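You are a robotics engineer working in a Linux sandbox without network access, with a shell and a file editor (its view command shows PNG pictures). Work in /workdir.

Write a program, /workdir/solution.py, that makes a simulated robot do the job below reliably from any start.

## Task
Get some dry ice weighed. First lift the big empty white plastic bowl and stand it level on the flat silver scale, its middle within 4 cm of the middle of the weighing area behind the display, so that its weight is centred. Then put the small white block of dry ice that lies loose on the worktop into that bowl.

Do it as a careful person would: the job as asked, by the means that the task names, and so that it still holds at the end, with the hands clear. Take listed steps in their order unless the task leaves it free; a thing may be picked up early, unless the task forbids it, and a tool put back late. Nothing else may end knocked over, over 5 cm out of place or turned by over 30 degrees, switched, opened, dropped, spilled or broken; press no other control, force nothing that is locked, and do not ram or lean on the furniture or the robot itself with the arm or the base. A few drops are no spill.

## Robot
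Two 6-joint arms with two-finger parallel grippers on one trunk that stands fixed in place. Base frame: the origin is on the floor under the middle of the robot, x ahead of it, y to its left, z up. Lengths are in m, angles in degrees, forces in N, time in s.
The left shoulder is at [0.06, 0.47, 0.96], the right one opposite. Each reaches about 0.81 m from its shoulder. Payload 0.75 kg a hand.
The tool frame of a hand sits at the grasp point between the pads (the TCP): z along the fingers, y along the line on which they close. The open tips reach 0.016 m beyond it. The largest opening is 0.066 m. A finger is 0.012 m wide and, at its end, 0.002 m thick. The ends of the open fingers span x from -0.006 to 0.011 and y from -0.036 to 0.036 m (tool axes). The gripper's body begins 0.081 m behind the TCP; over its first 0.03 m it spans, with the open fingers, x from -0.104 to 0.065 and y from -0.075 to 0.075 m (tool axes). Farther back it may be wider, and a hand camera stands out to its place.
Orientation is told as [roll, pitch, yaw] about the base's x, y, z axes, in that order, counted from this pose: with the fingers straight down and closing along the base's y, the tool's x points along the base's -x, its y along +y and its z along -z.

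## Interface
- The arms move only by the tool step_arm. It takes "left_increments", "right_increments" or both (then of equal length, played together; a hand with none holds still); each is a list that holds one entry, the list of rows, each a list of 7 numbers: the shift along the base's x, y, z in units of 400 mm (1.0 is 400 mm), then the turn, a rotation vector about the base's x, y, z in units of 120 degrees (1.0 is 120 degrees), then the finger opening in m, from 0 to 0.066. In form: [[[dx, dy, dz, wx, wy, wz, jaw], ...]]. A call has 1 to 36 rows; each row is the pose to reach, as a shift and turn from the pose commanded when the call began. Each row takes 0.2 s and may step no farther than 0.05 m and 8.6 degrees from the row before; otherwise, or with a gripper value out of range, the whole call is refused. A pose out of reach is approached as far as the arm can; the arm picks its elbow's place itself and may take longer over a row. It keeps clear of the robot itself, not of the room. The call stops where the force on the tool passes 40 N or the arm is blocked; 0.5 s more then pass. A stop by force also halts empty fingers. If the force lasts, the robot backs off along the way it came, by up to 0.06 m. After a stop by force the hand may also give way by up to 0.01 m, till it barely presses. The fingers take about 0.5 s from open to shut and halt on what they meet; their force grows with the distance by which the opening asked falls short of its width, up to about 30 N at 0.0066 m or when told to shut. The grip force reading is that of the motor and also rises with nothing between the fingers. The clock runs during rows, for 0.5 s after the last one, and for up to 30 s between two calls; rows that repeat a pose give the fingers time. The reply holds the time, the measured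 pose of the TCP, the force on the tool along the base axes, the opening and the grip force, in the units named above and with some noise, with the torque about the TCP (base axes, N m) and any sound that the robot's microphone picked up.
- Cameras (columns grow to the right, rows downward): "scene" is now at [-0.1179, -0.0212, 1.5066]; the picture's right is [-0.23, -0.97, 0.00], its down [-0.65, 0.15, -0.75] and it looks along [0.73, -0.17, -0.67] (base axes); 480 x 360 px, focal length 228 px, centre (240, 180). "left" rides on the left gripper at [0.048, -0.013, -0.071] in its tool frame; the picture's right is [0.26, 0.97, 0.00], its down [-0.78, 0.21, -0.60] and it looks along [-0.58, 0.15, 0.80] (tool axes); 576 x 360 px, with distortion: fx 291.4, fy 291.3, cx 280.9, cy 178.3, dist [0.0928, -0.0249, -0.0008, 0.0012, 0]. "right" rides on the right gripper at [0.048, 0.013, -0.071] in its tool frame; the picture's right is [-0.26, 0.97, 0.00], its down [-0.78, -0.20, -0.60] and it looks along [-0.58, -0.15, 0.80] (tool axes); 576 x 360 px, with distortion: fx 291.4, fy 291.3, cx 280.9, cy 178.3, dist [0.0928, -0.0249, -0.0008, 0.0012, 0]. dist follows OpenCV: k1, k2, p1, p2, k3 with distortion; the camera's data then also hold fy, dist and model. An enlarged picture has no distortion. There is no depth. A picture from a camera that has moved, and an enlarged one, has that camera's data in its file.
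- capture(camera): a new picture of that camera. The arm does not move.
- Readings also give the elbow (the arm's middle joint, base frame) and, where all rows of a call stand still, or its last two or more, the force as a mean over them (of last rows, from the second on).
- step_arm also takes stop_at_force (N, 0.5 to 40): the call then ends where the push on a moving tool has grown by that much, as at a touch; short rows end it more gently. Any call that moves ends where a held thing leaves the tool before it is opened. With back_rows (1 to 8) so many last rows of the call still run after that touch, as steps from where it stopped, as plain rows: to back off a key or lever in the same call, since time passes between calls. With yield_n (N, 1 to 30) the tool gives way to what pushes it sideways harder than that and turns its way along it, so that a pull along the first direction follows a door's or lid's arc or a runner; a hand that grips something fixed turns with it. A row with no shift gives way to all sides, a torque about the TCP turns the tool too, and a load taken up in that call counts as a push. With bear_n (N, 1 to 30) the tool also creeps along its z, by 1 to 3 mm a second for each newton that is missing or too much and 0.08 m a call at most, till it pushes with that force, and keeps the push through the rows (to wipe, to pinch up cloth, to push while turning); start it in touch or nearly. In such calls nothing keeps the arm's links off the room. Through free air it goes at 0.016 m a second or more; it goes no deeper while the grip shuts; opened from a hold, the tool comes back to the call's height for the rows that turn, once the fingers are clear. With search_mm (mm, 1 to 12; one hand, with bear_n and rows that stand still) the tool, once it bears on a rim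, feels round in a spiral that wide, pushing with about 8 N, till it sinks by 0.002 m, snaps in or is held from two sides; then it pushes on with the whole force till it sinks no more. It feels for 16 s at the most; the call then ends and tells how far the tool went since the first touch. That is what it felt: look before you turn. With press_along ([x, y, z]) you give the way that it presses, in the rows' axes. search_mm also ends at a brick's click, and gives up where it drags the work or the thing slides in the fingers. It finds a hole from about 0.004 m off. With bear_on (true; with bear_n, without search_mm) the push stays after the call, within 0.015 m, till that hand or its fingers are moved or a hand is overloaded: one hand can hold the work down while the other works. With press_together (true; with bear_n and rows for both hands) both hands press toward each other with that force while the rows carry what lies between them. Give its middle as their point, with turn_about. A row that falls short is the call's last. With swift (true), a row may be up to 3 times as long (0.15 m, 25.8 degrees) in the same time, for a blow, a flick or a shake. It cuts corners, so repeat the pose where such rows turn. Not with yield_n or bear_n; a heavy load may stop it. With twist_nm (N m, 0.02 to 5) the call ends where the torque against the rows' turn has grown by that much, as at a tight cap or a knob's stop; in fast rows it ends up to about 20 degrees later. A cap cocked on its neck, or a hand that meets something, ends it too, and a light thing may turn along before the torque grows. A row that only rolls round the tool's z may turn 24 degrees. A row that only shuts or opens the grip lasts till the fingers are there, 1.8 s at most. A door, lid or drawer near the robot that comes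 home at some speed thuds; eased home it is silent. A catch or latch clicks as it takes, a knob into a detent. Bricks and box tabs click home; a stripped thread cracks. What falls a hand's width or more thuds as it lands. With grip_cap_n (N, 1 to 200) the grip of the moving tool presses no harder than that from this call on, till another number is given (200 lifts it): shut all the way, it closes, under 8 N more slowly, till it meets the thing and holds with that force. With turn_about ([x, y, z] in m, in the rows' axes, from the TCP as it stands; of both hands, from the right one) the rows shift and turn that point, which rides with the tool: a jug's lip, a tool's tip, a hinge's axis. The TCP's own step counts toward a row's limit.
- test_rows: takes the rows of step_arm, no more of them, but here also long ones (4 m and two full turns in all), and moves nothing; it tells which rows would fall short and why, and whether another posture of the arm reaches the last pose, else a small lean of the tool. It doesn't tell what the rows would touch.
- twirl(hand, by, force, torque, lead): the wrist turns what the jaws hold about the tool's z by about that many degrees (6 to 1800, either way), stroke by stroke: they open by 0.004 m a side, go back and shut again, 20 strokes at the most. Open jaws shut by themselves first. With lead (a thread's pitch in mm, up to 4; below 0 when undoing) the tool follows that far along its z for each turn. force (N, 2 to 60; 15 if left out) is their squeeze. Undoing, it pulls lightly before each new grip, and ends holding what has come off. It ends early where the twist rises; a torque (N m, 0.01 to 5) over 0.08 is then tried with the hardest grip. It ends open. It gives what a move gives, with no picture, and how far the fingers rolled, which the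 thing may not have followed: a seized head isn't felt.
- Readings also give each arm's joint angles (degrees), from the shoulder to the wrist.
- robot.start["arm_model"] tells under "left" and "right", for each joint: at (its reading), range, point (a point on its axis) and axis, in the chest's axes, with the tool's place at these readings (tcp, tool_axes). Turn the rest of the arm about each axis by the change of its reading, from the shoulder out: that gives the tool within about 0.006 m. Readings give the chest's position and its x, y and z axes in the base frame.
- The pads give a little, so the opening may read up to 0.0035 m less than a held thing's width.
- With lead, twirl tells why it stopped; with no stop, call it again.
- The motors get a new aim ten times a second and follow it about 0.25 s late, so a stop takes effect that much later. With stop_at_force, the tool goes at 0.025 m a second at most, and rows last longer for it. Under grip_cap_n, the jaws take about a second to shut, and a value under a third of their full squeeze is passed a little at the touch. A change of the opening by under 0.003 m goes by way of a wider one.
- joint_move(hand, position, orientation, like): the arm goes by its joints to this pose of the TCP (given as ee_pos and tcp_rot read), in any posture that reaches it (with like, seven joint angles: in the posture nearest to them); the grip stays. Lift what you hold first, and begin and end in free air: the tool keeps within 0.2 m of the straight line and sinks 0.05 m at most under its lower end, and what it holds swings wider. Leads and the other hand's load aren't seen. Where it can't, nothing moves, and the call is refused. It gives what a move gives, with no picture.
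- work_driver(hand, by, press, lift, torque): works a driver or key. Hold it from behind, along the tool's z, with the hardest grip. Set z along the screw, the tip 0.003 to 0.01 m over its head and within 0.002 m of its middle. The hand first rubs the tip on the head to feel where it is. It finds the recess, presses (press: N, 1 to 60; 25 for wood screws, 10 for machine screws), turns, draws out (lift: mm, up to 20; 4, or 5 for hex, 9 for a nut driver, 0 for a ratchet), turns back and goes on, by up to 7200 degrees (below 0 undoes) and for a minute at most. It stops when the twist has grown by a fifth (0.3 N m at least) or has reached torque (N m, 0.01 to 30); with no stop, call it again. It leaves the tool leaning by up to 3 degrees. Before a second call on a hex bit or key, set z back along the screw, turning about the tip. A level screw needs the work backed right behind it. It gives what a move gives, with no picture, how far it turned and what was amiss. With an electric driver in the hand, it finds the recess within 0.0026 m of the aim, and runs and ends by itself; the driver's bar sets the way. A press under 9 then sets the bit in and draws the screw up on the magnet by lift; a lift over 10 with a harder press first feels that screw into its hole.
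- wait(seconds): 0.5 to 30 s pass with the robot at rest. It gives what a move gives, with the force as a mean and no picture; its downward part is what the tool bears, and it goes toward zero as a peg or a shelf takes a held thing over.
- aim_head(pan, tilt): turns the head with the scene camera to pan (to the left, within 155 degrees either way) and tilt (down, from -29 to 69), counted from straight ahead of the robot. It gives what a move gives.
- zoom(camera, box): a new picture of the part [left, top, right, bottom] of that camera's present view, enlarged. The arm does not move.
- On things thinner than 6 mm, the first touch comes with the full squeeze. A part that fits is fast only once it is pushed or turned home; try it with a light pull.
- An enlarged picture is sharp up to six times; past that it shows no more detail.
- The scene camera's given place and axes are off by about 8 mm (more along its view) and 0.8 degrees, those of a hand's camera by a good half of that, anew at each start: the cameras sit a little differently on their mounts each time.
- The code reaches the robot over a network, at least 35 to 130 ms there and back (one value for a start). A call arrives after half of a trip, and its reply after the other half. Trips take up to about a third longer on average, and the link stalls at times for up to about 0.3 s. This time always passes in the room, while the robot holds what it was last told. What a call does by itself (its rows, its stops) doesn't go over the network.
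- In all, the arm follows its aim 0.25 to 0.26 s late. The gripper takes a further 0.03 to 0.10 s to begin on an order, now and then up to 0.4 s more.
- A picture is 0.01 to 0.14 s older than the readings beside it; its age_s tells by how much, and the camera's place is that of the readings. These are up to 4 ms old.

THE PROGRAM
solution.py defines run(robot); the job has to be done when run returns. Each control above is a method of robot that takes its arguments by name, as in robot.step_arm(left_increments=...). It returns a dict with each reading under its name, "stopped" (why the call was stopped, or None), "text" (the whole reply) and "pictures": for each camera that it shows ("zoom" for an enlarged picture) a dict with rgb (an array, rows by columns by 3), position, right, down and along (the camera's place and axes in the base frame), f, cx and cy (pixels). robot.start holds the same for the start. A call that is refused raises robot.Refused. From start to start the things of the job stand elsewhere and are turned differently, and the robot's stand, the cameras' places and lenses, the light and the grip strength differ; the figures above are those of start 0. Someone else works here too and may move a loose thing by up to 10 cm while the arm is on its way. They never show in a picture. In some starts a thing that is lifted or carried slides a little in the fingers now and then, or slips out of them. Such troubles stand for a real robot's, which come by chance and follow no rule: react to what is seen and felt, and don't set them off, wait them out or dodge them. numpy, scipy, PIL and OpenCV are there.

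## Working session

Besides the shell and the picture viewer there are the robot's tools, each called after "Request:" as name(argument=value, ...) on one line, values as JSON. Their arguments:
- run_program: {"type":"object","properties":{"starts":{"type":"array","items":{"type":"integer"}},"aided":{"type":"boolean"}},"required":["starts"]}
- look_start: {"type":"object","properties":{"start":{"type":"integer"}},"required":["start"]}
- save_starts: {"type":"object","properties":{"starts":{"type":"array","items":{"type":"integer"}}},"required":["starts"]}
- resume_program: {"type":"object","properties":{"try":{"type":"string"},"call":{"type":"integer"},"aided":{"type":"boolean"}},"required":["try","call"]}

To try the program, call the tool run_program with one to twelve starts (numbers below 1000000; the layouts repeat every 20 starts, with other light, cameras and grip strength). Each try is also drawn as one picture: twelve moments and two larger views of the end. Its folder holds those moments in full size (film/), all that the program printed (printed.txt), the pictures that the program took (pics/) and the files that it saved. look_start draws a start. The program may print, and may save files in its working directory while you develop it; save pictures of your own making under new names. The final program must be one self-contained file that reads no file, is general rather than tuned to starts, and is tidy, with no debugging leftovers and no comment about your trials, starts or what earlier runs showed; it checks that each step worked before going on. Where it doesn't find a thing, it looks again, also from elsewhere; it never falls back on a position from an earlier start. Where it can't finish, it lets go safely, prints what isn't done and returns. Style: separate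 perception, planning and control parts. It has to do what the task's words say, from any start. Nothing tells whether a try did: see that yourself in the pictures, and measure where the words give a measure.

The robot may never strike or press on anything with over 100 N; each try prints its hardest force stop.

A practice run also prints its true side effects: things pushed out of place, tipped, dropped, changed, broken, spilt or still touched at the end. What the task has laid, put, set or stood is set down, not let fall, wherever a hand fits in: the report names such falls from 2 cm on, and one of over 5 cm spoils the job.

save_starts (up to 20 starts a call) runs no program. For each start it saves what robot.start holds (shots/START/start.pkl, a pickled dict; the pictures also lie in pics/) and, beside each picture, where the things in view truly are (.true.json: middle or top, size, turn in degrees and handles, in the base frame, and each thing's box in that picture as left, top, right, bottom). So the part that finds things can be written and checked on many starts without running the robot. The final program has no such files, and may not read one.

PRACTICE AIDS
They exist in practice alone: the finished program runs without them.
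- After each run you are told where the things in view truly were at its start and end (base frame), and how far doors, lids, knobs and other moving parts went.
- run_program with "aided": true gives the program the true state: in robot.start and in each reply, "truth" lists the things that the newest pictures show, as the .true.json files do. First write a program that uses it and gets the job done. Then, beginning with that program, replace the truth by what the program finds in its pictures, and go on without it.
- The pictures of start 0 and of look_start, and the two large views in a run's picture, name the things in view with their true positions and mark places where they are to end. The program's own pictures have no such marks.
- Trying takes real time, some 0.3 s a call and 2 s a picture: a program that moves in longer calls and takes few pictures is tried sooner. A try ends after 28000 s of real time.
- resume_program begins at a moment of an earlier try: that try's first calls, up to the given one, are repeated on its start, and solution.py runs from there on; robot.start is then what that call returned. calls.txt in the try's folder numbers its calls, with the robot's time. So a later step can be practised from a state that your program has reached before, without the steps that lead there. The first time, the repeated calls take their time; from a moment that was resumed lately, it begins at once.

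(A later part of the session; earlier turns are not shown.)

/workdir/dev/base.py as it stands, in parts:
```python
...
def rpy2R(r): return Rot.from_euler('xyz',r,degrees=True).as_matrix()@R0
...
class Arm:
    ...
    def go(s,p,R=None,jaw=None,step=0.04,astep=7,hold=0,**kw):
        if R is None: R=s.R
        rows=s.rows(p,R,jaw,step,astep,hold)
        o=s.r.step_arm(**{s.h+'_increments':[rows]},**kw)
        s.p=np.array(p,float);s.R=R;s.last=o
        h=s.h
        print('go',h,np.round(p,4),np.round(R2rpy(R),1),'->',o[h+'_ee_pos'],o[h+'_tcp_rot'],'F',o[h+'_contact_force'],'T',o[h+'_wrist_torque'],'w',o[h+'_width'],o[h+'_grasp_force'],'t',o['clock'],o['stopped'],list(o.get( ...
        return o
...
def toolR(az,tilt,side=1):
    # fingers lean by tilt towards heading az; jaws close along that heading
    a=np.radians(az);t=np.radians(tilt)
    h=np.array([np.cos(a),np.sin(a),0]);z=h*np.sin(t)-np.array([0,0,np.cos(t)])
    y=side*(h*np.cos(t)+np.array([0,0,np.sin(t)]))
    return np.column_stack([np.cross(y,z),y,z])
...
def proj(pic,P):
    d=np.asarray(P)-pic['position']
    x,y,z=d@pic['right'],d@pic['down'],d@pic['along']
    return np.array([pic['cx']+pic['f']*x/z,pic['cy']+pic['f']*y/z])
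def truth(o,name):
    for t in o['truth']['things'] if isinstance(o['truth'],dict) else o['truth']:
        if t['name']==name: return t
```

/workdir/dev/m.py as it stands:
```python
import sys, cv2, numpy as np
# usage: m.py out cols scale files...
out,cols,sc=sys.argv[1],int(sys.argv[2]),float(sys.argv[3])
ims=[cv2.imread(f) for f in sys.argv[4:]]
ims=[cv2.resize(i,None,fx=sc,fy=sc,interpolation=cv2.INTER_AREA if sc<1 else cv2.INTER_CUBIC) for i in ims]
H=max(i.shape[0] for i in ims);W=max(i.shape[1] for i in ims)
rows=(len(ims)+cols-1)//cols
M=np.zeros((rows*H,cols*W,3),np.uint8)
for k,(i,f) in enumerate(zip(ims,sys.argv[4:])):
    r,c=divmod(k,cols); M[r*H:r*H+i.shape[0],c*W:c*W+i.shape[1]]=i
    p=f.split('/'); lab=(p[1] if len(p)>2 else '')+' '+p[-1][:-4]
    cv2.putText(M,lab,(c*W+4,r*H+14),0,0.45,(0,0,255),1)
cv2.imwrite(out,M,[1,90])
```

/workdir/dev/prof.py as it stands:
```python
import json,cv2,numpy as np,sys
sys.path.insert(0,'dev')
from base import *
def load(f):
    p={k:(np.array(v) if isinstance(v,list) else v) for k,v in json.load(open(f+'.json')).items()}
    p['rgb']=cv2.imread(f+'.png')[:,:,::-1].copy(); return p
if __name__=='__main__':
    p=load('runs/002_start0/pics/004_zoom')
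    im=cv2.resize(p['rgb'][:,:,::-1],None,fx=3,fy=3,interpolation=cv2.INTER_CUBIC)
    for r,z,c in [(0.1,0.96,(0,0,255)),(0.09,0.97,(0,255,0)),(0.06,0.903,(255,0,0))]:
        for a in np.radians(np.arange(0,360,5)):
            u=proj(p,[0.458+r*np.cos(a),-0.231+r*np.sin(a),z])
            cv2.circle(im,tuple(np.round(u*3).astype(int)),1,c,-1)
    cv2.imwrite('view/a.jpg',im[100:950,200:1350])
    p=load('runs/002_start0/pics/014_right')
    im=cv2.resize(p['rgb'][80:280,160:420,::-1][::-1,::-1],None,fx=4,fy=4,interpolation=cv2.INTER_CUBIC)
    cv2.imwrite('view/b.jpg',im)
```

Request:
run_program(starts=[0], aided=true)

```text
start 0: the program ran to its end; ended at 33 s after 51 calls; force stops 0; side effects: none; picture: runs/003_start0/film.png
truly, at the start (base frame, m): cooling bowl middle [0.458, -0.231, 0.935], turned -90.0 degrees; digital scale pan top [0.401, 0.028, 0.919], turned 0.0 degrees; dry ice lump middle [0.364, 0.224, 0.911], turned 33.0 degrees; heat dial middle [0.508, -0.234, 1.134], turned to 0.0 degrees (shut 0.0, open 270.0); digital scale middle [0.401, 0.01, 0.91], turned 0.0 degrees; digital scale tare button middle [0.456, -0.076, 0.919], slid to -0.0 (shut 0.0, open 0.002); glass stopper middle [0.554, -0.047, 1.075], turned 110.0 degrees; joint clip middle [0.558, -0.046, 1.071], turned 110.0 degrees; left hotplate cord middle [0.469, -0.133, 0.891]; glass stopper middle [0.451, -0.383, 1.042], turned -102.0 degrees; joint clip middle [0.447, -0.383, 1.039], turned -102.0 degrees; round flask middle [0.553, -0.042, 0.994], turned 110.0 degrees; left hotplate plug middle [0.268, -0.045, 0.786], turned -90.0 degrees; cork ring middle [0.553, -0.04, 0.915], turned -90.0 degrees; left hotplate stirrer middle [0.63,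 -0.236, 1.124], turned -83.0 degrees; side-arm flask middle [0.472, -0.407, 0.978], turned -102.0 degrees
truly, at the end (base frame, m): cooling bowl middle [0.413, 0.021, 0.954], turned -58.0 degrees; digital scale pan top [0.401, 0.028, 0.919], turned 0.0 degrees; dry ice lump middle [0.364, 0.224, 0.911], turned 33.0 degrees; digital scale middle [0.401, 0.01, 0.91], turned 0.0 degrees; left hotplate cord middle [0.469, -0.133, 0.891]; left hotplate plug middle [0.268, -0.045, 0.786], turned -90.0 degrees; round flask middle [0.557, -0.04, 0.994], turned 108.0 degrees; glass stopper middle [0.556, -0.046, 1.075], turned 108.0 degrees; heat dial middle [0.508, -0.234, 1.134], turned to 0.0 degrees (shut 0.0, open 270.0); stir dial middle [0.516, -0.301, 1.134], turned to 0.0 degrees (shut 0.0, open 270.0); glass stopper middle [0.451, -0.383, 1.042], turned -102.0 degrees; left hotplate stirrer middle [0.63, -0.236, 1.124], turned -83.0 degrees; side-arm flask middle [0.472, -0.407, 0.978], turned -102.0 degrees; cork ring middle [0.443, -0.41, 0.915], turned -90.0 degrees; nitrogen valve middle [0.257, 0.46, 0.752], turned to 0.0 degrees (shut 0.0, open 180.0); lab jack middle [0.684, -0.227, 0.912], turned -83.0 degrees
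truly, parts that move: heat dial turns from 0 (shut) to 270 (open) degrees: 0 at the start, 0 to 0 on the way, 0 at the end; digital scale tare button slides from 0 (shut) to 2 (open) mm: -0 at the start, -0 to -0 on the way, -0 at the end; nitrogen valve turns from 0 (shut) to 180 (open) degrees: 0 at the start, 0 to 0 on the way, 0 at the end; stir dial turns from 0 (shut) to 270 (open) degrees: 0 at the start, 0 to 0 on the way, 0 at the end; hotplate power switch turns from -11 (shut) to 11 (open) degrees: -11 at the start, -11 to -11 on the way, -11 at the end; pink jack knob turns from 0 (shut) to 360 (open) degrees: -0.9 at the start, -0.9 to -0.9 on the way, -0.9 at the end; jack crossbar slides from -200 (shut) to 200 (open) mm: -0 at the start, -0 to -0 on the way, -0 at the end; flask stopcock turns from 0 (shut) to 90 (open) degrees: 0 at the start, 0 to 0 on the way, 0 at the end
]
   TRUE cooling bowl ([0.411, 0.012, 0.964], -59.0, 9, [0.907, 1.021])
go right [ 0.3345 -0.0385  0.994 ] [-13.   0. 135.] -> [0.3357, -0.0418, 0.9991] [-11.3, -0.4, 134.5] F [-3.3, -6.7, 3.9] T [-0.26, 0.04, -0.05] w 0.0156 30.0 t 23.7 None []
   TRUE cooling bowl ([0.411, 0.013, 0.964], -58.0, 8, [0.908, 1.02])
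go right [ 0.3345 -0.0385  0.989 ] [-13.   0. 135.] -> [0.3361, -0.0401, 0.9968] [-11.8, -0.6, 134.6] F [3.4, 3.9, 8.5] T [-0.17, 0.05, -0.08] w 0.0155 30.1 t 24.6 None []
   TRUE cooling bowl ([0.412, 0.016, 0.963], -58.0, 8, [0.909, 1.016])
go right [ 0.3345 -0.0385  0.984 ] [-13.   0. 135.] -> [0.3359, -0.0403, 0.9911] [-11.8, -0.6, 134.7] F [3.1, 3.9, 9.7] T [-0.09, 0.07, -0.03] w 0.0154 29.7 t 25.4 None []
   TRUE cooling bowl ([0.412, 0.017, 0.961], -58.0, 6, [0.913, 1.01])
go right [ 0.3345 -0.0385  0.979 ] [-13.   0. 135.] -> [0.3355, -0.0405, 0.9866] [-11.8, -0.6, 134.7] F [3.7, 5.4, 9.7] T [-0.07, 0.13, -0.05] w 0.0154 29.7 t 26.3 None []
   TRUE cooling bowl ([0.412, 0.018, 0.96], -58.0, 4, [0.917, 1.002])
go right [ 0.3345 -0.0385  0.974 ] [-13.   0. 135.] -> [0.3357, -0.0407, 0.9824] [-11.9, -0.6, 134.7] F [7.3, 7.8, 13.2] T [0.05, 0.19, -0.07] w 0.0154 29.7 t 27.2 None []
   TRUE cooling bowl ([0.412, 0.019, 0.958], -58.0, 2, [0.917, 0.999])
go right [ 0.3345 -0.0385  0.969 ] [-13.   0. 135.] -> [0.3361, -0.0405, 0.9809] [-12.3, -0.7, 134.7] F [8.2, 12.0, 18.0] T [0.03, 0.16, -0.07] w 0.0154 29.9 t 28.0 None []
   TRUE cooling bowl ([0.412, 0.02, 0.958], -58.0, 2, [0.918, 0.999])
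go right [ 0.3345 -0.0385  0.964 ] [-13.   0. 135.] -> [0.3362, -0.0407, 0.9803] [-12.8, -0.8, 134.7] F [7.7, 9.3, 20.1] T [0.03, 0.14, -0.08] w 0.0154 30.1 t 28.9 None []
   TRUE cooling bowl ([0.412, 0.02, 0.959], -58.0, 3, [0.918, 0.999])
go right [ 0.3345 -0.0385  0.959 ] [-13.   0. 135.] -> [0.3365, -0.0402, 0.9798] [-13.4, -0.8, 134.8] F [6.1, 7.1, 23.3] T [-0.06, 0.08, -0.05] w 0.0154 30.4 t 29.7 None []
   TRUE cooling bowl ([0.412, 0.021, 0.959], -58.0, 3, [0.917, 1.001])
go right [ 0.3345 -0.0385  0.959 ] [-13.   0. 135.] -> [0.3328, -0.0414, 0.9641] [-11.6, -0.5, 135.1] F [-0.2, -1.0, 3.4] T [0.1, 0.01, 0.06] w 0.0504 0.0 t 31.4 None []
   TRUE cooling bowl ([0.413, 0.021, 0.954], -58.0, 1, [0.916, 0.993])
go right [ 0.3218 -0.0512  1.0369] [-13.   0. 135.] -> [0.3205, -0.0524, 1.0192] [-8.9, 0.2, 135.1] F [-0.7, -1.8, -10.1] T [0.31, -0.12, 0.03] w 0.0504 0.0 t 33.0 None []
   TRUE cooling bowl ([0.413, 0.021, 0.954], -58.0, 1, [0.916, 0.993])
```

```bash
cd /workdir; head -22 runs/003_start0/printed.txt; python3 dev/m.py view/a.jpg 4 0.85 $(ls runs/003_start0/pics/*zoom.png) $(ls runs/003_start0/pics/*right.png | tail -6)
```

```text
go right [ 0.2  -0.05  1.15] [  0. -45.  90.] -> [0.2019, -0.0472, 1.1434] [1.9, -43.6, 89.2] F [6.6, 13.8, 8.7] T [-0.35, 0.09, 0.11] w 0.066 0.1 t 4.8 None []
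   TRUE cooling bowl ([0.458, -0.231, 0.935], -90.0, 0, [0.9, 0.97])
go right [ 0.2  -0.05  1.15] [45.  0. -0.] -> [0.2022, -0.0489, 1.1422] [44.0, 0.3, -0.1] F [3.1, 5.2, -0.9] T [0.01, 0.02, 0.02] w 0.066 0.1 t 8.3 None []
   TRUE cooling bowl ([0.458, -0.231, 0.935], -90.0, 0, [0.9, 0.97])
go right [ 0.3375 -0.2415  1.0699] [-13.   0.  95.] -> [0.3365, -0.2415, 1.0668] [-10.3, 0.5, 94.9] F [11.3, 11.5, 7.2] T [-0.19, 0.36, -0.09] w 0.066 0.1 t 12.2 None []
go right [ 0.3532 -0.2402  1.0017] [-13.   0.  95.] -> [0.3507, -0.2407, 1.0139] [-11.8, -0.4, 95.1] F [1.3, 2.0, 7.6] T [-0.18, 0.31, -0.1] w 0.066 0.0 t 13.3 None []
   TRUE cooling bowl ([0.458, -0.231, 0.935], -90.0, 0, [0.9, 0.97])
go right [ 0.3644 -0.2392  0.953 ] [-13.   0.  95.] -> [0.362, -0.2399, 0.9609] [-11.8, -0.3, 95.2] F [1.2, 2.2, 7.3] T [-0.25, 0.37, -0.06] w 0.066 0.0 t 14.9 None []
   TRUE cooling bowl ([0.458, -0.231, 0.935], -90.0, 0, [0.9, 0.97])
go right [ 0.3644 -0.2392  0.953 ] [-13.   0.  95.] -> [0.3634, -0.2402, 0.9597] [-12.1, -0.3, 95.6] F [0.7, 0.6, 3.7] T [0.07, -0.28, 0.1] w 0.0152 29.5 t 16.8 None []
   TRUE cooling bowl ([0.457, -0.239, 0.937], -95.0, 1, [0.898, 0.975])
go right [ 0.3644 -0.2392  0.998 ] [-13.   0.  95.] -> [0.3611, -0.2423, 0.9855] [-9.7, 1.3, 95.2] F [-1.2, 0.8, -11.7] T [0.19, -0.24, 0.03] w 0.0152 29.7 t 18.4 None []
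   TRUE cooling bowl ([0.454, -0.243, 0.959], -95.0, 2, [0.92, 0.999])
go right [ 0.3044 -0.2392  0.998 ] [-13.   0.  95.] -> [0.3078, -0.2413, 0.9951] [-10.8, 0.6, 95.0] F [10.2, 11.0, 0.6] T [0.34, -0.18, 0.08] w 0.0161 29.9 t 19.9 None []
   TRUE cooling bowl ([0.394, -0.24, 0.948], -94.0, 12, [0.889, 1.007])
go right [ 0.3345 -0.0385  0.999 ] [-13.   0. 135.] -> [0.3351, -0.0434, 0.9998] [-11.3, -0.4, 134.4] F [-10.0, -18.3, -4.8] T [0.41, -0.39, -0.03] w 0.0156 29.9 t 22.7 None []
   TRUE cooling bowl ([0.411, 0.012, 0.964], -59.0, 9, [0.907, 1.021])
go right [ 0.3345 -0.0385  0.994 ] [-13.   0. 135.] -> [0.3357, -0.0418, 0.9991] [-11.3, -0.4, 134.5] F [-3.3, -6.7, 3.9] T [-0.26, 0.04, -0.05] w 0.0156 30.0 t 23.7 None []
   TRUE cooling bowl ([0.411, 0.013, 0.964], -58.0, 8, [0.908, 1.02])
go right [ 0.3345 -0.0385  0.989 ] [-13.   0. 135.] -> [0.3361, -0.0401, 0.9968] [-11.8, -0.6, 134.6] F [3.4, 3.9, 8.5] T [-0.17, 0.05, -0.08] w 0.0155 30.1 t 24.6 None []
   TRUE cooling bowl ([0.412, 0.016, 0.963], -58.0, 8, [0.909, 1.016])
go right [ 0.3345 -0.0385  0.984 ] [-13.   0. 135.] -> [0.3359, -0.0403, 0.9911] [-11.8, -0.6, 134.7] F [3.1, 3.9, 9.7] T [-0.09, 0.07, -0.03] w 0.0154 29.7 t 25.4 None []
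```

View /workdir/view/a.jpg

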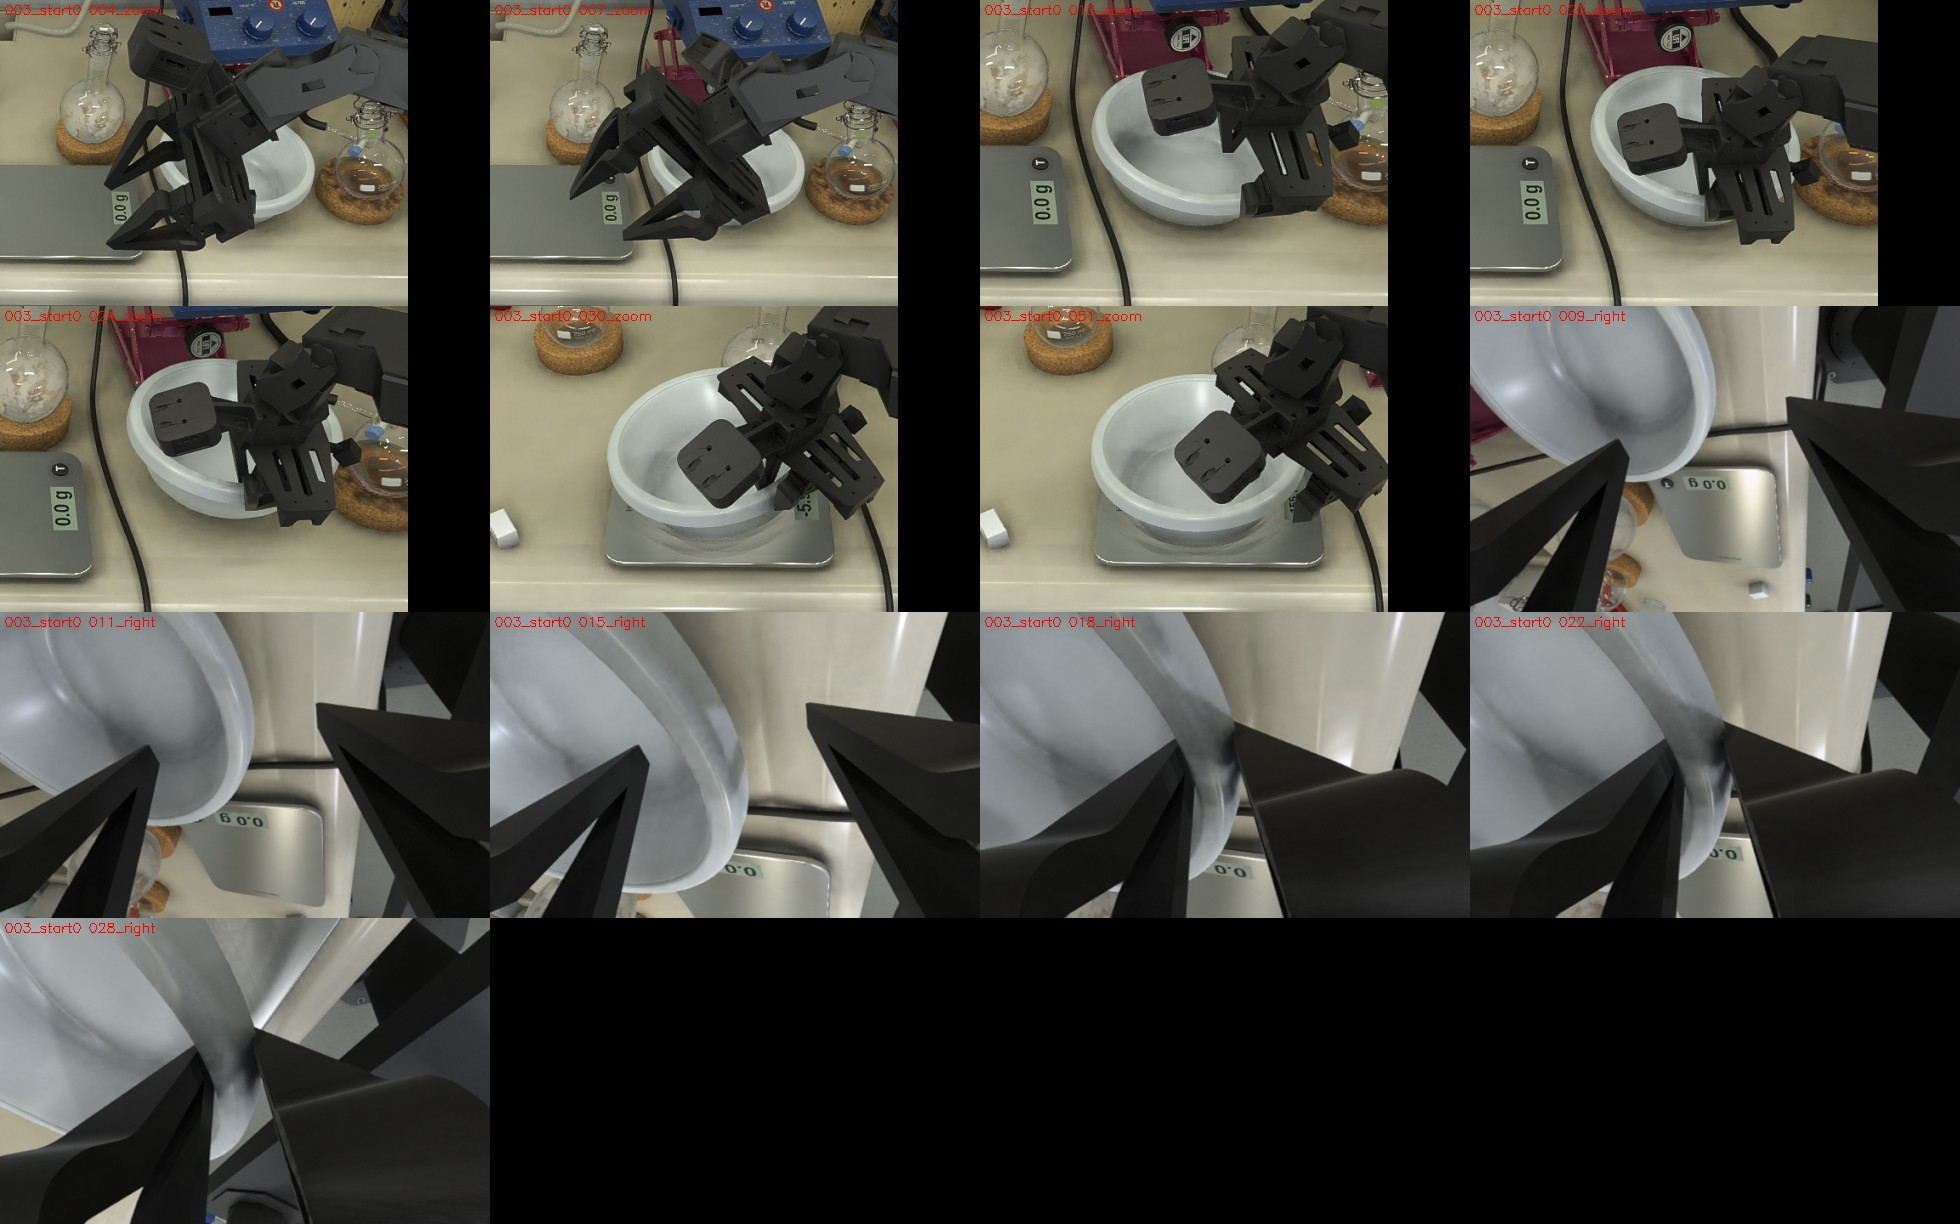

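```bash
cd /workdir; cat >> dev/base.py <<'E'
def meas(A): return np.array(A.last[A.h+'_ee_pos']),rpy2R(A.last[A.h+'_tcp_rot'])
def settle(A,p,R,n=4,tol=0.002,**kw):
    for k in range(n):
        mp,mR=meas(A); e=np.array(p)-mp; w=Rot.from_matrix(R@mR.T).as_rotvec()
        if np.linalg.norm(e)<tol and np.linalg.norm(w)<0.015: break
        A.go(A.p+e,Rot.from_rotvec(w).as_matrix()@A.R,**kw)
def tb(A,name='cooling bowl'):
    t=truth(A.last,name); print('   TRUE',name,t and (t['centre'],t['yaw'],t['tilt'],t['foot_top_z']))
    return t
def zoomat(robot,pic,P,hw):
    u=proj(pic,P)
    return robot.zoom(camera='scene',box=[int(u[0]-hw),int(u[1]-hw*.75),int(u[0]+hw),int(u[1]+hw*.75)])
E
cat > dev/e3.py <<'E'
def run(robot):
    R=Arm(robot,'right')
    robot.aim_head(pan=0,tilt=45)
    B=np.array(truth(robot.start,'cooling bowl')['centre'])
    for tilt,z in [(13,0.945),(13,0.932),(25,0.940),(35,0.945),(3,0.945)]:
        print('=== tilt',tilt,'z',z)
        az=5;h=np.array([np.cos(np.radians(az)),np.sin(np.radians(az)),0])
        Rg=toolR(az,tilt,-1); g=B-0.095*h; g[2]=0.962; g=g+Rg[:,2]*(0.962-z)/-Rg[2,2]
        if tilt==13 and z==0.945: R.go([0.25,-0.24,1.15],Rg)
        R.go(g-0.07*Rg[:,2],Rg,jaw=0.05)
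        R.go(g,Rg,step=0.015); settle(R,g,Rg); tb(R)
        R.go(R.p,jaw=0,hold=3); tb(R)
        R.go(g+[0,0,0.065],Rg,step=0.015); tb(R); robot.capture(camera='right')
        for k in range(2):
            R.last=robot.wait(seconds=3); tb(R)
        R.go(g+[-0.06,0,0.065],Rg,step=0.02); tb(R)
        R.go(g+[-0.06,0.06,0.065],Rg,step=0.02); tb(R)
        R.go(g+[-0.0,0,0.065],Rg,step=0.02); tb(R);robot.capture(camera='right')
        R.go(g+[0,0,-0.01],Rg,step=0.01); tb(R)
        R.go(R.p,jaw=0.05,hold=3); 
        R.go(g-0.08*Rg[:,2],Rg,step=0.02); B=np.array(tb(R)['centre'])
E
cat dev/base.py dev/e3.py > solution.py
```

```text
(no output)
```

Request:
run_program(starts=[0], aided=true)

```text
start 0: the program ran to its end; ended at 126 s after 82 calls; force stops 0; side effects: none; picture: runs/004_start0/film.png
truly, at the start (base frame, m): cooling bowl middle [0.458, -0.231, 0.935], turned -90.0 degrees; digital scale pan top [0.401, 0.028, 0.919], turned 0.0 degrees; dry ice lump middle [0.364, 0.224, 0.911], turned 33.0 degrees; heat dial middle [0.508, -0.234, 1.134], turned to 0.0 degrees (shut 0.0, open 270.0); digital scale middle [0.401, 0.01, 0.91], turned 0.0 degrees; digital scale tare button middle [0.456, -0.076, 0.919], slid to -0.0 (shut 0.0, open 0.002); glass stopper middle [0.554, -0.047, 1.075], turned 110.0 degrees; joint clip middle [0.558, -0.046, 1.071], turned 110.0 degrees; left hotplate cord middle [0.469, -0.133, 0.891]; glass stopper middle [0.451, -0.383, 1.042], turned -102.0 degrees; joint clip middle [0.447, -0.383, 1.039], turned -102.0 degrees; round flask middle [0.553, -0.042, 0.994], turned 110.0 degrees; left hotplate plug middle [0.268, -0.045, 0.786], turned -90.0 degrees; cork ring middle [0.553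, -0.04, 0.915], turned -90.0 degrees; left hotplate stirrer middle [0.63, -0.236, 1.124], turned -83.0 degrees; side-arm flask middle [0.472, -0.407, 0.978], turned -102.0 degrees
truly, at the end (base frame, m): cooling bowl middle [0.451, -0.24, 0.935], turned -99.0 degrees; digital scale pan top [0.401, 0.028, 0.919], turned 0.0 degrees; dry ice lump middle [0.364, 0.224, 0.911], turned 33.0 degrees; glass stopper middle [0.452, -0.383, 1.042], turned -102.0 degrees; heat dial middle [0.508, -0.234, 1.134], turned to 0.0 degrees (shut 0.0, open 270.0); side-arm flask middle [0.472, -0.407, 0.978], turned -102.0 degrees; left hotplate cord middle [0.469, -0.133, 0.891]; stir dial middle [0.516, -0.301, 1.134], turned to 0.0 degrees (shut 0.0, open 270.0); cork ring middle [0.443, -0.41, 0.915], turned -90.0 degrees; digital scale tare button middle [0.456, -0.076, 0.919], slid to -0.0 (shut 0.0, open 0.002); pink jack knob middle [0.606, -0.237, 0.991], turned to -0.9 degrees (shut 0.0, open 360.0); jack crossbar middle [0.617, -0.236, 0.991], slid to -0.0 (shut -0.2, open 0.2); glass stopper middle [0.437, -0.507, 1.004], turned -156.0 degrees; digital scale middle [0.401, 0.01, 0.91], turned 0.0 degrees; flask stopcock middle [0.466, -0.501, 0.937], turned to 0.0 degrees (shut 0.0, open 90.0); glass stopper middle [0.554, -0.048, 1.075], turned 110.0 degrees
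truly, parts that move: heat dial turns from 0 (shut) to 270 (open) degrees: 0 at the start, 0 to 0 on the way, 0 at the end; digital scale tare button slides from 0 (shut) to 2 (open) mm: -0 at the start, -0 to -0 on the way, -0 at the end; pink jack knob turns from 0 (shut) to 360 (open) degrees: -0.9 at the start, -0.9 to -0.9 on the way, -0.9 at the end; jack crossbar slides from -200 (shut) to 200 (open) mm: -0 at the start, -0 to -0 on the way, -0 at the end; flask stopcock turns from 0 (shut) to 90 (open) degrees: 0 at the start, 0 to 0 on the way, 0 at the end; stir dial turns from 0 (shut) to 270 (open) degrees: 0 at the start, 0 to 0 on the way, 0 at the end
2505, 1.0175] [-1.9, 0.0, 95.1] F [-12.3, -7.6, -6.6] T [0.13, -0.31, 0.0] w 0.0498 0.0 t 103.9 None []
go right [ 0.3642 -0.2472  0.945 ] [-3.  0. 95.] -> [0.3628, -0.2488, 0.953] [-1.8, -0.4, 95.1] F [1.6, 1.9, 7.3] T [-0.26, 0.26, 0.02] w 0.0498 0.0 t 105.5 None []
go right [ 0.3657 -0.2456  0.937 ] [-4.2  0.4 94.9] -> [0.3645, -0.2474, 0.9435] [-3.1, -0.2, 95.1] F [3.0, 1.3, 6.7] T [-0.17, 0.36, 0.01] w 0.0498 0.1 t 106.2 None []
   TRUE cooling bowl ([0.458, -0.239, 0.935], -98.0, 0, [0.9, 0.97])
go right [ 0.3657 -0.2456  0.937 ] [-4.2  0.4 94.9] -> [0.3646, -0.2474, 0.9428] [-3.1, 0.0, 95.3] F [-2.3, -1.9, 4.5] T [0.01, -0.56, -0.01] w 0.0163 30.1 t 108.0 None []
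   TRUE cooling bowl ([0.452, -0.24, 0.935], -98.0, 0, [0.9, 0.971])
go right [ 0.3642 -0.2472  1.01  ] [-3.  0. 95.] -> [0.3612, -0.25, 0.9966] [0.1, 1.1, 95.1] F [-0.7, -0.1, -11.6] T [0.16, -0.28, -0.02] w 0.0096 30.2 t 109.6 None []
   TRUE cooling bowl ([0.442, -0.244, 0.965], -97.0, 17, [0.894, 1.036])
   TRUE cooling bowl ([0.443, -0.244, 0.967], -97.0, 17, [0.896, 1.038])
   TRUE cooling bowl ([0.443, -0.243, 0.968], -97.0, 17, [0.898, 1.039])
go right [ 0.3042 -0.2472  1.01  ] [-3.  0. 95.] -> [0.3065, -0.2498, 1.008] [-0.3, 0.6, 95.0] F [12.5, 10.9, 3.1] T [-0.22, 0.28, 0.06] w 0.0095 29.5 t 118.0 None []
   TRUE cooling bowl ([0.387, -0.243, 0.977], -97.0, 17, [0.907, 1.047])
go right [ 0.3042 -0.1872  1.01  ] [-3.  0. 95.] -> [0.3009, -0.1943, 1.0121] [-1.1, -0.1, 95.0] F [-9.8, -12.0, -8.0] T [0.35, -0.12, 0.02] w 0.0096 30.4 t 119.2 None []
   TRUE cooling bowl ([0.381, -0.186, 0.982], -97.0, 16, [0.914, 1.049])
go right [ 0.3642 -0.2472  1.01  ] [-3.  0. 95.] -> [0.3599, -0.2515, 1.0121] [-1.0, 0.1, 95.1] F [-12.0, -8.7, -7.7] T [0.0, -0.04, -0.02] w 0.0096 30.2 t 120.8 None []
   TRUE cooling bowl ([0.441, -0.244, 0.982], -97.0, 16, [0.913, 1.05])
go right [ 0.3642 -0.2472  0.935 ] [-3.  0. 95.] -> [0.3669, -0.248, 0.9513] [-3.2, -1.0, 95.3] F [0.8, 1.9, 14.9] T [-0.24, -0.91, -0.07] w 0.014 30.2 t 123.0 None []
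   TRUE cooling bowl ([0.453, -0.24, 0.94], -98.0, 5, [0.896, 0.984])
go right [ 0.3642 -0.2472  0.935 ] [-3.  0. 95.] -> [0.364, -0.2499, 0.9421] [-2.0, -0.4, 95.2] F [2.2, 0.6, 6.8] T [-0.31, 0.3, 0.03] w 0.0494 0.0 t 124.6 None []
go right [ 0.3601 -0.2476  1.0249] [-3.  0. 95.] -> [0.3593, -0.2532, 1.0149] [-0.1, 0.8, 95.1] F [-0.2, -0.6, -9.3] T [0.19, -0.36, -0.04] w 0.0494 0.2 t 126.2 None []
   TRUE cooling bowl ([0.451, -0.24, 0.935], -99.0, 0, [0.9, 0.97])
```

```bash
cd /workdir; sed -e 's/ T \[[^]]*\]//; s/ None \[\]//; s/go right//; s/TRUE cooling bowl//' runs/004_start0/printed.txt | cut -c1-150 | head -130
```

```text
=== tilt 13 z 0.945
 [ 0.25 -0.24  1.15] [-13.   0.  95.] -> [0.2516, -0.2368, 1.1495] [-11.0, 0.7, 95.1] F [6.5, 11.8, 11.2] w 0.066 0.1 t 4.6
 [ 0.3516 -0.2403  1.0132] [-13.   0.  95.] -> [0.3494, -0.2427, 1.0194] [-12.0, -0.5, 95.2] F [0.7, 2.3, 7.5] w 0.0502 0.0 t 6.3
 [ 0.3673 -0.2389  0.945 ] [-13.   0.  95.] -> [0.3653, -0.24, 0.952] [-11.8, -0.4, 95.4] F [1.5, 2.2, 8.1] w 0.0502 0.0 t 7.9
 [ 0.3692 -0.2379  0.938 ] [-14.2   0.4  94.6] -> [0.368, -0.2396, 0.9464] [-13.0, -0.2, 94.9] F [2.8, 1.8, 8.1] w 0.0502 0.0 t 8.7
    ([0.458, -0.231, 0.935], -90.0, 0, [0.9, 0.97])
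 [ 0.3692 -0.2379  0.938 ] [-14.2   0.4  94.6] -> [0.3683, -0.2394, 0.9455] [-13.2, 0.2, 95.6] F [-1.2, -2.3, 4.1] w 0.0133 30.0 t 10.4
    ([0.457, -0.232, 0.935], -90.0, 0, [0.9, 0.971])
 [ 0.3673 -0.2389  1.01  ] [-13.   0.  95.] -> [0.3657, -0.2415, 0.9986] [-9.6, 1.0, 95.1] F [-1.3, -0.2, -10.3] w 0.0132 29.9 t 12.0
    ([0.454, -0.237, 0.982], -92.0, 4, [0.938, 1.026])
    ([0.454, -0.236, 0.984], -92.0, 4, [0.941, 1.028])
    ([0.455, -0.236, 0.986], -92.0, 4, [0.942, 1.029])
 [ 0.3073 -0.2389  1.01  ] [-13.   0.  95.] -> [0.31, -0.2388, 1.0075] [-10.5, 0.3, 95.0] F [11.0, 10.7, 0.7] w 0.0131 29.5 t 20.4
    ([0.398, -0.233, 0.992], -92.0, 3, [0.95, 1.034])
 [ 0.3073 -0.1789  1.01  ] [-13.   0.  95.] -> [0.3061, -0.1853, 1.0112] [-11.2, 0.0, 95.1] F [-8.3, -12.3, -7.4] w 0.0178 0.5 t 21.6
    ([0.376, -0.175, 0.96], -95.0, 25, [0.873, 1.047])
 [ 0.3673 -0.2389  1.01  ] [-13.   0.  95.] -> [0.3653, -0.2399, 1.0105] [-10.9, 0.2, 95.1] F [4.1, 4.4, 5.4] w 0.0143 29.9 t 23.2
    ([0.437, -0.228, 0.959], -91.0, 24, [0.877, 1.041])
 [ 0.3673 -0.2389  0.935 ] [-13.   0.  95.] -> [0.3677, -0.2396, 0.9486] [-12.6, -0.7, 96.1] F [2.2, 3.5, 11.6] w 0.0132 29.9 t 25.4
    ([0.457, -0.233, 0.936], -92.0, 1, [0.899, 0.974])
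 [ 0.3673 -0.2389  0.935 ] [-13.   0.  95.] -> [0.3653, -0.2419, 0.9425] [-11.9, -0.3, 95.1] F [2.1, 1.8, 6.7] w 0.0506 0.1 t 27.0
 [ 0.3493 -0.2405  1.0229] [-13.   0.  95.] -> [0.3489, -0.2433, 1.0125] [-10.2, 1.0, 95.0] F [-0.3, -1.0, -9.4] w 0.0506 0.1 t 28.6
    ([0.457, -0.233, 0.935], -92.0, 0, [0.9, 0.97])
=== tilt 13 z 0.932
 [ 0.3536 -0.242   1.0002] [-13.   0.  95.] -> [0.3519, -0.2436, 1.0032] [-11.2, 0.2, 95.2] F [6.2, 6.7, 5.6] w 0.0506 0.0 t 29.4
 [ 0.3693 -0.2407  0.932 ] [-13.   0.  95.] -> [0.3675, -0.2426, 0.9384] [-11.8, -0.4, 95.4] F [2.0, 3.1, 7.8] w 0.0506 0.0 t 30.9
 [ 0.371  -0.2388  0.9256] [-14.2   0.4  94.6] -> [0.37, -0.2427, 0.9323] [-13.1, -0.2, 94.8] F [2.2, 1.0, 7.7] w 0.0506 0.1 t 31.7
 [ 0.3703 -0.2367  0.9253] [-14.1   0.6  94.8] -> [0.3675, -0.241, 0.9292] [-12.7, 0.4, 94.8] F [-6.7, -7.0, 0.1] w 0.0506 0.0 t 32.5
 [ 0.372  -0.2364  0.9281] [-14.4   0.2  95. ] -> [0.3663, -0.2405, 0.9288] [-12.4, 0.2, 95.4] F [-7.1, -5.4, 0.2] w 0.0506 0.1 t 33.3
 [ 0.375  -0.2366  0.9313] [-15.   -0.   94.6] -> [0.3681, -0.2417, 0.9292] [-12.6, 0.3, 95.0] F [-8.2, -5.8, -2.8] w 0.0506 0.0 t 34.1
    ([0.457, -0.233, 0.935], -92.0, 0, [0.9, 0.97])
 [ 0.375  -0.2366  0.9313] [-15.   -0.   94.6] -> [0.3699, -0.2408, 0.9307] [-13.1, 0.4, 95.4] F [-3.8, -3.4, -0.1] w 0.0106 29.8 t 35.6
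    ([0.454, -0.233, 0.936], -93.0, 1, [0.899, 0.972])
 [ 0.3693 -0.2407  0.997 ] [-13.   0.  95.] -> [0.3659, -0.244, 0.9849] [-9.9, 1.0, 95.3] F [-1.6, 0.2, -10.5] w 0.0122 30.5 t 37.2
    ([0.443, -0.234, 0.956], -92.0, 16, [0.893, 1.02])
    ([0.444, -0.234, 0.958], -92.0, 16, [0.895, 1.022])
    ([0.444, -0.233, 0.96], -92.0, 16, [0.897, 1.023])
 [ 0.3093 -0.2407  0.997 ] [-13.   0.  95.] -> [0.311, -0.2402, 0.9943] [-10.9, 0.2, 95.2] F [10.9, 11.0, -0.7] w 0.0121 30.1 t 45.6
    ([0.388, -0.229, 0.967], -92.0, 16, [0.903, 1.031])
 [ 0.3093 -0.1807  0.997 ] [-13.   0.  95.] -> [0.3077, -0.1849, 0.9977] [-11.4, 0.0, 95.3] F [-8.3, -13.0, -7.1] w 0.0121 30.4 t 46.9
    ([0.384, -0.173, 0.971], -92.0, 15, [0.906, 1.035])
 [ 0.3693 -0.2407  0.997 ] [-13.   0.  95.] -> [0.3662, -0.2409, 0.9964] [-10.8, 0.3, 95.2] F [7.8, 7.5, 3.8] w 0.0121 30.2 t 48.5
    ([0.444, -0.23, 0.969], -92.0, 16, [0.906, 1.032])
 [ 0.3693 -0.2407  0.922 ] [-13.   0.  95.] -> [0.3685, -0.2402, 0.9372] [-12.9, -0.7, 96.3] F [2.2, 4.5, 15.0] w 0.0114 30.4 t 50.8
    ([0.454, -0.232, 0.936], -93.0, 1, [0.899, 0.973])
 [ 0.3693 -0.2407  0.922 ] [-13.   0.  95.] -> [0.3672, -0.2415, 0.9302] [-12.0, -0.3, 95.6] F [1.2, 0.9, 5.6] w 0.0494 0.1 t 52.4
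 [ 0.3513 -0.2422  1.0099] [-13.   0.  95.] -> [0.3496, -0.2463, 1.0004] [-10.0, 1.1, 95.1] F [-0.2, -0.6, -10.1] w 0.0494 0.0 t 53.9
    ([0.454, -0.232, 0.935], -93.0, 0, [0.9, 0.97])
=== tilt 25 z 0.94
 [ 0.3401 -0.242   1.0034] [-25.   0.  95.] -> [0.3399, -0.243, 1.0005] [-22.2, 0.7, 95.3] F [11.8, 10.7, 2.9] w 0.0494 0.0 t 54.9
 [ 0.3696 -0.2394  0.94  ] [-25.   0.  95.] -> [0.3678, -0.2412, 0.9464] [-23.8, -0.5, 95.5] F [1.2, 2.8, 6.9] w 0.0494 0.1 t 56.5
 [ 0.3714 -0.2376  0.9336] [-26.2   0.5  94.5] -> [0.3702, -0.2415, 0.9406] [-25.0, 0.2, 94.8] F [2.0, 1.2, 7.9] w 0.0494 0.1 t 57.3
 [ 0.3707 -0.2355  0.933 ] [-26.2   0.3  94.7] -> [0.3691, -0.2397, 0.9391] [-24.9, 0.3, 94.9] F [-0.3, -1.4, 5.7] w 0.0494 0.1 t 58.0
    ([0.454, -0.232, 0.935], -93.0, 0, [0.9, 0.97])
 [ 0.3707 -0.2355  0.933 ] [-26.2   0.3  94.7] -> [0.369, -0.2397, 0.9383] [-24.9, 0.1, 94.9] F [-2.9, -1.3, 4.2] w 0.0122 30.4 t 59.8
    ([0.452, -0.232, 0.939], -93.0, 3, [0.897, 0.981])
 [ 0.3696 -0.2394  1.005 ] [-25.   0.  95.] -> [0.3673, -0.2425, 0.9933] [-21.9, 1.1, 95.2] F [-0.1, 1.1, -11.2] w 0.0133 30.0 t 61.4
    ([0.449, -0.235, 0.97], -94.0, 8, [0.92, 1.02])
    ([0.45, -0.235, 0.972], -94.0, 8, [0.922, 1.021])
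    ([0.45, -0.235, 0.973], -94.0, 7, [0.924, 1.023])
 [ 0.3096 -0.2394  1.005 ] [-25.   0.  95.] -> [0.3102, -0.241, 1.0036] [-22.8, 0.4, 95.1] F [10.4, 10.8, 1.0] w 0.0133 29.8 t 70.0
    ([0.392, -0.233, 0.981], -94.0, 7, [0.932, 1.029])
 [ 0.3096 -0.1794  1.005 ] [-25.   0.  95.] -> [0.3058, -0.1865, 1.0058] [-23.3, 0.1, 95.2] F [-6.5, -12.4, -7.5] w 0.0133 30.5 t 71.2
    ([0.387, -0.178, 0.983], -94.0, 7, [0.934, 1.032])
 [ 0.3696 -0.2394  1.005 ] [-25.   0.  95.] -> [0.3681, -0.2408, 0.9975] [-22.3, 0.9, 95.0] F [10.8, 12.5, 2.5] w 0.0133 30.0 t 72.8
    ([0.45, -0.234, 0.974], -94.0, 7, [0.925, 1.023])
 [ 0.3696 -0.2394  0.93  ] [-25.   0.  95.] -> [0.369, -0.2406, 0.9451] [-24.9, -1.1, 95.3] F [0.1, 3.1, 17.7] w 0.0126 30.4 t 75.0
    ([0.454, -0.236, 0.937], -95.0, 2, [0.898, 0.976])
 [ 0.3696 -0.2394  0.93  ] [-25.   0.  95.] -> [0.3674, -0.2429, 0.9372] [-23.8, -0.4, 95.2] F [1.2, 0.8, 5.7] w 0.05 0.1 t 76.6
 [ 0.3359 -0.2423  1.0125] [-25.   0.  95.] -> [0.3341, -0.2466, 1.0061] [-22.3, 1.1, 95.1] F [0.8, -0.7, -10.5] w 0.05 0.0 t 78.2
    ([0.455, -0.237, 0.935], -96.0, 0, [0.9, 0.97])
=== tilt 35 z 0.945
 [ 0.3322 -0.2477  1.0023] [-35.   0.  95.] -> [0.3316, -0.2493, 1.0019] [-32.5, 0.5, 95.1] F [8.1, 10.5, 3.1] w 0.05 0.1 t 79.2
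 [ 0.3722 -0.2442  0.945 ] [-35.   0.  95.] -> [0.3704, -0.2455, 0.9517] [-33.8, -0.5, 95.4] F [-0.2, 2.9, 7.5] w 0.05 0.2 t 80.8
 [ 0.374  -0.243   0.9383] [-36.2   0.5  94.6] -> [0.3736, -0.246, 0.9458] [-35.1, 0.2, 94.7] F [1.0, 1.0, 7.8] w 0.05 0.1 t 81.6
 [ 0.3727 -0.2412  0.9375] [-36.1   0.3  94.9] -> [0.3724, -0.2443, 0.9442] [-35.1, 0.0, 95.0] F [1.4, 1.7, 7.7] w 0.05 0.0 t 82.3
    ([0.455, -0.237, 0.935], -96.0, 0, [0.9, 0.97])
 [ 0.3727 -0.2412  0.9375] [-36.1   0.3  94.9] -> [0.3717, -0.2438, 0.9435] [-35.1, 0.0, 95.1] F [1.0, -1.7, 4.9] w 0.0124 29.8 t 84.1
    ([0.452, -0.237, 0.94], -96.0, 4, [0.897, 0.983])
 [ 0.3722 -0.2442  1.01  ] [-35.   0.  95.] -> [0.3707, -0.2484, 0.9988] [-32.1, 1.2, 95.7] F [-0.1, 0.7, -10.3] w 0.0138 29.9 t 85.7
    ([0.454, -0.244, 0.97], -96.0, 7, [0.921, 1.019])
    ([0.454, -0.243, 0.972], -96.0, 7, [0.924, 1.02])
    ([0.455, -0.243, 0.974], -96.0, 6, [0.926, 1.022])
 [ 0.3122 -0.2442  1.01  ] [-35.   0.  95.] -> [0.3147, -0.2436, 1.0066] [-32.8, 0.6, 95.3] F [9.6, 11.4, -0.2] w 0.0138 29.9 t 94.1
    ([0.397, -0.238, 0.978], -97.0, 6, [0.931, 1.025])
 [ 0.3122 -0.1842  1.01  ] [-35.   0.  95.] -> [0.3094, -0.1893, 1.0095] [-33.2, 0.3, 95.3] F [-4.6, -12.1, -6.4] w 0.0138 30.0 t 95.3
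    ([0.391, -0.184, 0.98], -97.0, 6, [0.934, 1.027])
 [ 0.3722 -0.2442  1.01  ] [-35.   0.  95.] -> [0.37, -0.243, 1.0051] [-32.5, 1.1, 95.3] F [9.8, 13.0, 1.6] w 0.0138 29.6 t 96.9
    ([0.453, -0.238, 0.977], -97.0, 6, [0.929, 1.025])
 [ 0.3722 -0.2442  0.935 ] [-35.   0.  95.] -> [0.3727, -0.2426, 0.9522] [-35.3, -0.9, 95.7] F [-2.7, 2.2, 17.5] w 0.0138 30.2 t 99.1
    ([0.458, -0.239, 0.937], -98.0, 2, [0.898, 0.976])
 [ 0.3722 -0.2442  0.935 ] [-35.   0.  95.] -> [0.3699, -0.2448, 0.9408] [-33.9, -0.3, 95.3] F [1.9, 2.5, 7.4] w 0.0498 0.1 t 100.7
 [ 0.3265 -0.2482  1.0105] [-35.   0.  95.] -> [0.3258, -0.2512, 1.0026] [-32.7, 1.0, 95.2] F [1.0, -0.2, -10.4] w 0.0498 0.1 t 102.3
    ([0.458, -0.239, 0.935], -98.0, 0, [0.9, 0.97])
=== tilt 3 z 0.945
 [ 0.3606 -0.2475  1.0149] [-3.  0. 95.] -> [0.3565, -0.2505, 1.0175] [-1.9, 0.0, 95.1] F [-12.3, -7.6, -6.6] w 0.0498 0.0 t 103.9
 [ 0.3642 -0.2472  0.945 ] [-3.  0. 95.] -> [0.3628, -0.2488, 0.953] [-1.8, -0.4, 95.1] F [1.6, 1.9, 7.3] w 0.0498 0.0 t 105.5
 [ 0.3657 -0.2456  0.937 ] [-4.2  0.4 94.9] -> [0.3645, -0.2474, 0.9435] [-3.1, -0.2, 95.1] F [3.0, 1.3, 6.7] w 0.0498 0.1 t 106.2
    ([0.458, -0.239, 0.935], -98.0, 0, [0.9, 0.97])
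 [ 0.3657 -0.2456  0.937 ] [-4.2  0.4 94.9] -> [0.3646, -0.2474, 0.9428] [-3.1, 0.0, 95.3] F [-2.3, -1.9, 4.5] w 0.0163 30.1 t 108.0
    ([0.452, -0.24, 0.935], -98.0, 0, [0.9, 0.971])
 [ 0.3642 -0.2472  1.01  ] [-3.  0. 95.] -> [0.3612, -0.25, 0.9966] [0.1, 1.1, 95.1] F [-0.7, -0.1, -11.6] w 0.0096 30.2 t 109.6
    ([0.442, -0.244, 0.965], -97.0, 17, [0.894, 1.036])
    ([0.443, -0.244, 0.967], -97.0, 17, [0.896, 1.038])
    ([0.443, -0.243, 0.968], -97.0, 17, [0.898, 1.039])
 [ 0.3042 -0.2472  1.01  ] [-3.  0. 95.] -> [0.3065, -0.2498, 1.008] [-0.3, 0.6, 95.0] F [12.5, 10.9, 3.1] w 0.0095 29.5 t 118.0
    ([0.387, -0.243, 0.977], -97.0, 17, [0.907, 1.047])
 [ 0.3042 -0.1872  1.01  ] [-3.  0. 95.] -> [0.3009, -0.1943, 1.0121] [-1.1, -0.1, 95.0] F [-9.8, -12.0, -8.0] w 0.0096 30.4 t 119.2
    ([0.381, -0.186, 0.982], -97.0, 16, [0.914, 1.049])
 [ 0.3642 -0.2472  1.01  ] [-3.  0. 95.] -> [0.3599, -0.2515, 1.0121] [-1.0, 0.1, 95.1] F [-12.0, -8.7, -7.7] w 0.0096 30.2 t 120.8
    ([0.441, -0.244, 0.982], -97.0, 16, [0.913, 1.05])
 [ 0.3642 -0.2472  0.935 ] [-3.  0. 95.] -> [0.3669, -0.248, 0.9513] [-3.2, -1.0, 95.3] F [0.8, 1.9, 14.9] w 0.014 30.2 t 123.0
    ([0.453, -0.24, 0.94], -98.0, 5, [0.896, 0.984])
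 [ 0.3642 -0.2472  0.935 ] [-3.  0. 95.] -> [0.364, -0.2499, 0.9421] [-2.0, -0.4, 95.2] F [2.2, 0.6, 6.8] w 0.0494 0.0 t 124.6
 [ 0.3601 -0.2476  1.0249] [-3.  0. 95.] -> [0.3593, -0.2532, 1.0149] [-0.1, 0.8, 95.1] F [-0.2, -0.6, -9.3] w 0.0494 0.2 t 126.2
    ([0.451, -0.24, 0.935], -99.0, 0, [0.9, 0.97])
```

```bash
cd /workdir; cat > dev/grip.py <<'E'
import sys; sys.path.insert(0,'dev')
from prof import *
import itertools
def boxes(w):
    B=[]
    for s in (1,-1):
        B.append([(x,s*y,z) for z,xs,ys in [(0.016,(-0.006,0.011),(w/2,w/2+0.003)),(-0.05,(-0.02,0.02),(w/2,w/2+0.028))] for x in xs for y in ys])
        B.append([(x,s*y,z) for z,xs,ys in [(-0.05,(-0.02,0.02),(w/2,w/2+0.028)),(-0.074,(-0.025,0.025),(w/2,w/2+0.035))] for x in xs for y in ys])
    for xs,ys,zs in [((-0.025,0.035),(-0.075,0.075),(-0.11,-0.074)),((0.04,0.067),(-0.0,0.028),(-0.1,-0.067)),((-0.11,-0.06),(-0.022,0.022),(-0.13,-0.085)),((-0.03,0.03),(-0.03,0.03),(-0.22,-0.11))]:
        B.append([(x,y,z) for z in zs for x in xs for y in ys])
    return np.array(B)
ims=[]
for f,p,r,w in [('004',[0.2019,-0.0472,1.1434],[1.9,-43.6,89.2],0.066),('007',[0.2022,-0.0489,1.1422],[44.0,0.3,-0.1],0.066)]:
    pic=load(f'runs/003_start0/pics/{f}_zoom'); R=rpy2R(r)
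    im=cv2.resize(pic['rgb'][:,:,::-1],None,fx=2.5,fy=2.5,interpolation=cv2.INTER_CUBIC)
    im=(255*(im/255.)**0.6).astype(np.uint8)
    for b in boxes(w):
        u=np.array([proj(pic,np.array(p)+R@q) for q in b])*2.5
        for i,j in itertools.combinations(range(8),2):
            if bin(i^j).count('1')==1: cv2.line(im,tuple(u[i].astype(int)),tuple(u[j].astype(int)),(0,255,0),1)
    ims.append(im[:800,150:1050])
cv2.imwrite('view/a.jpg',np.hstack(ims))
E
python3 dev/grip.py
```

```text
(no output)
```

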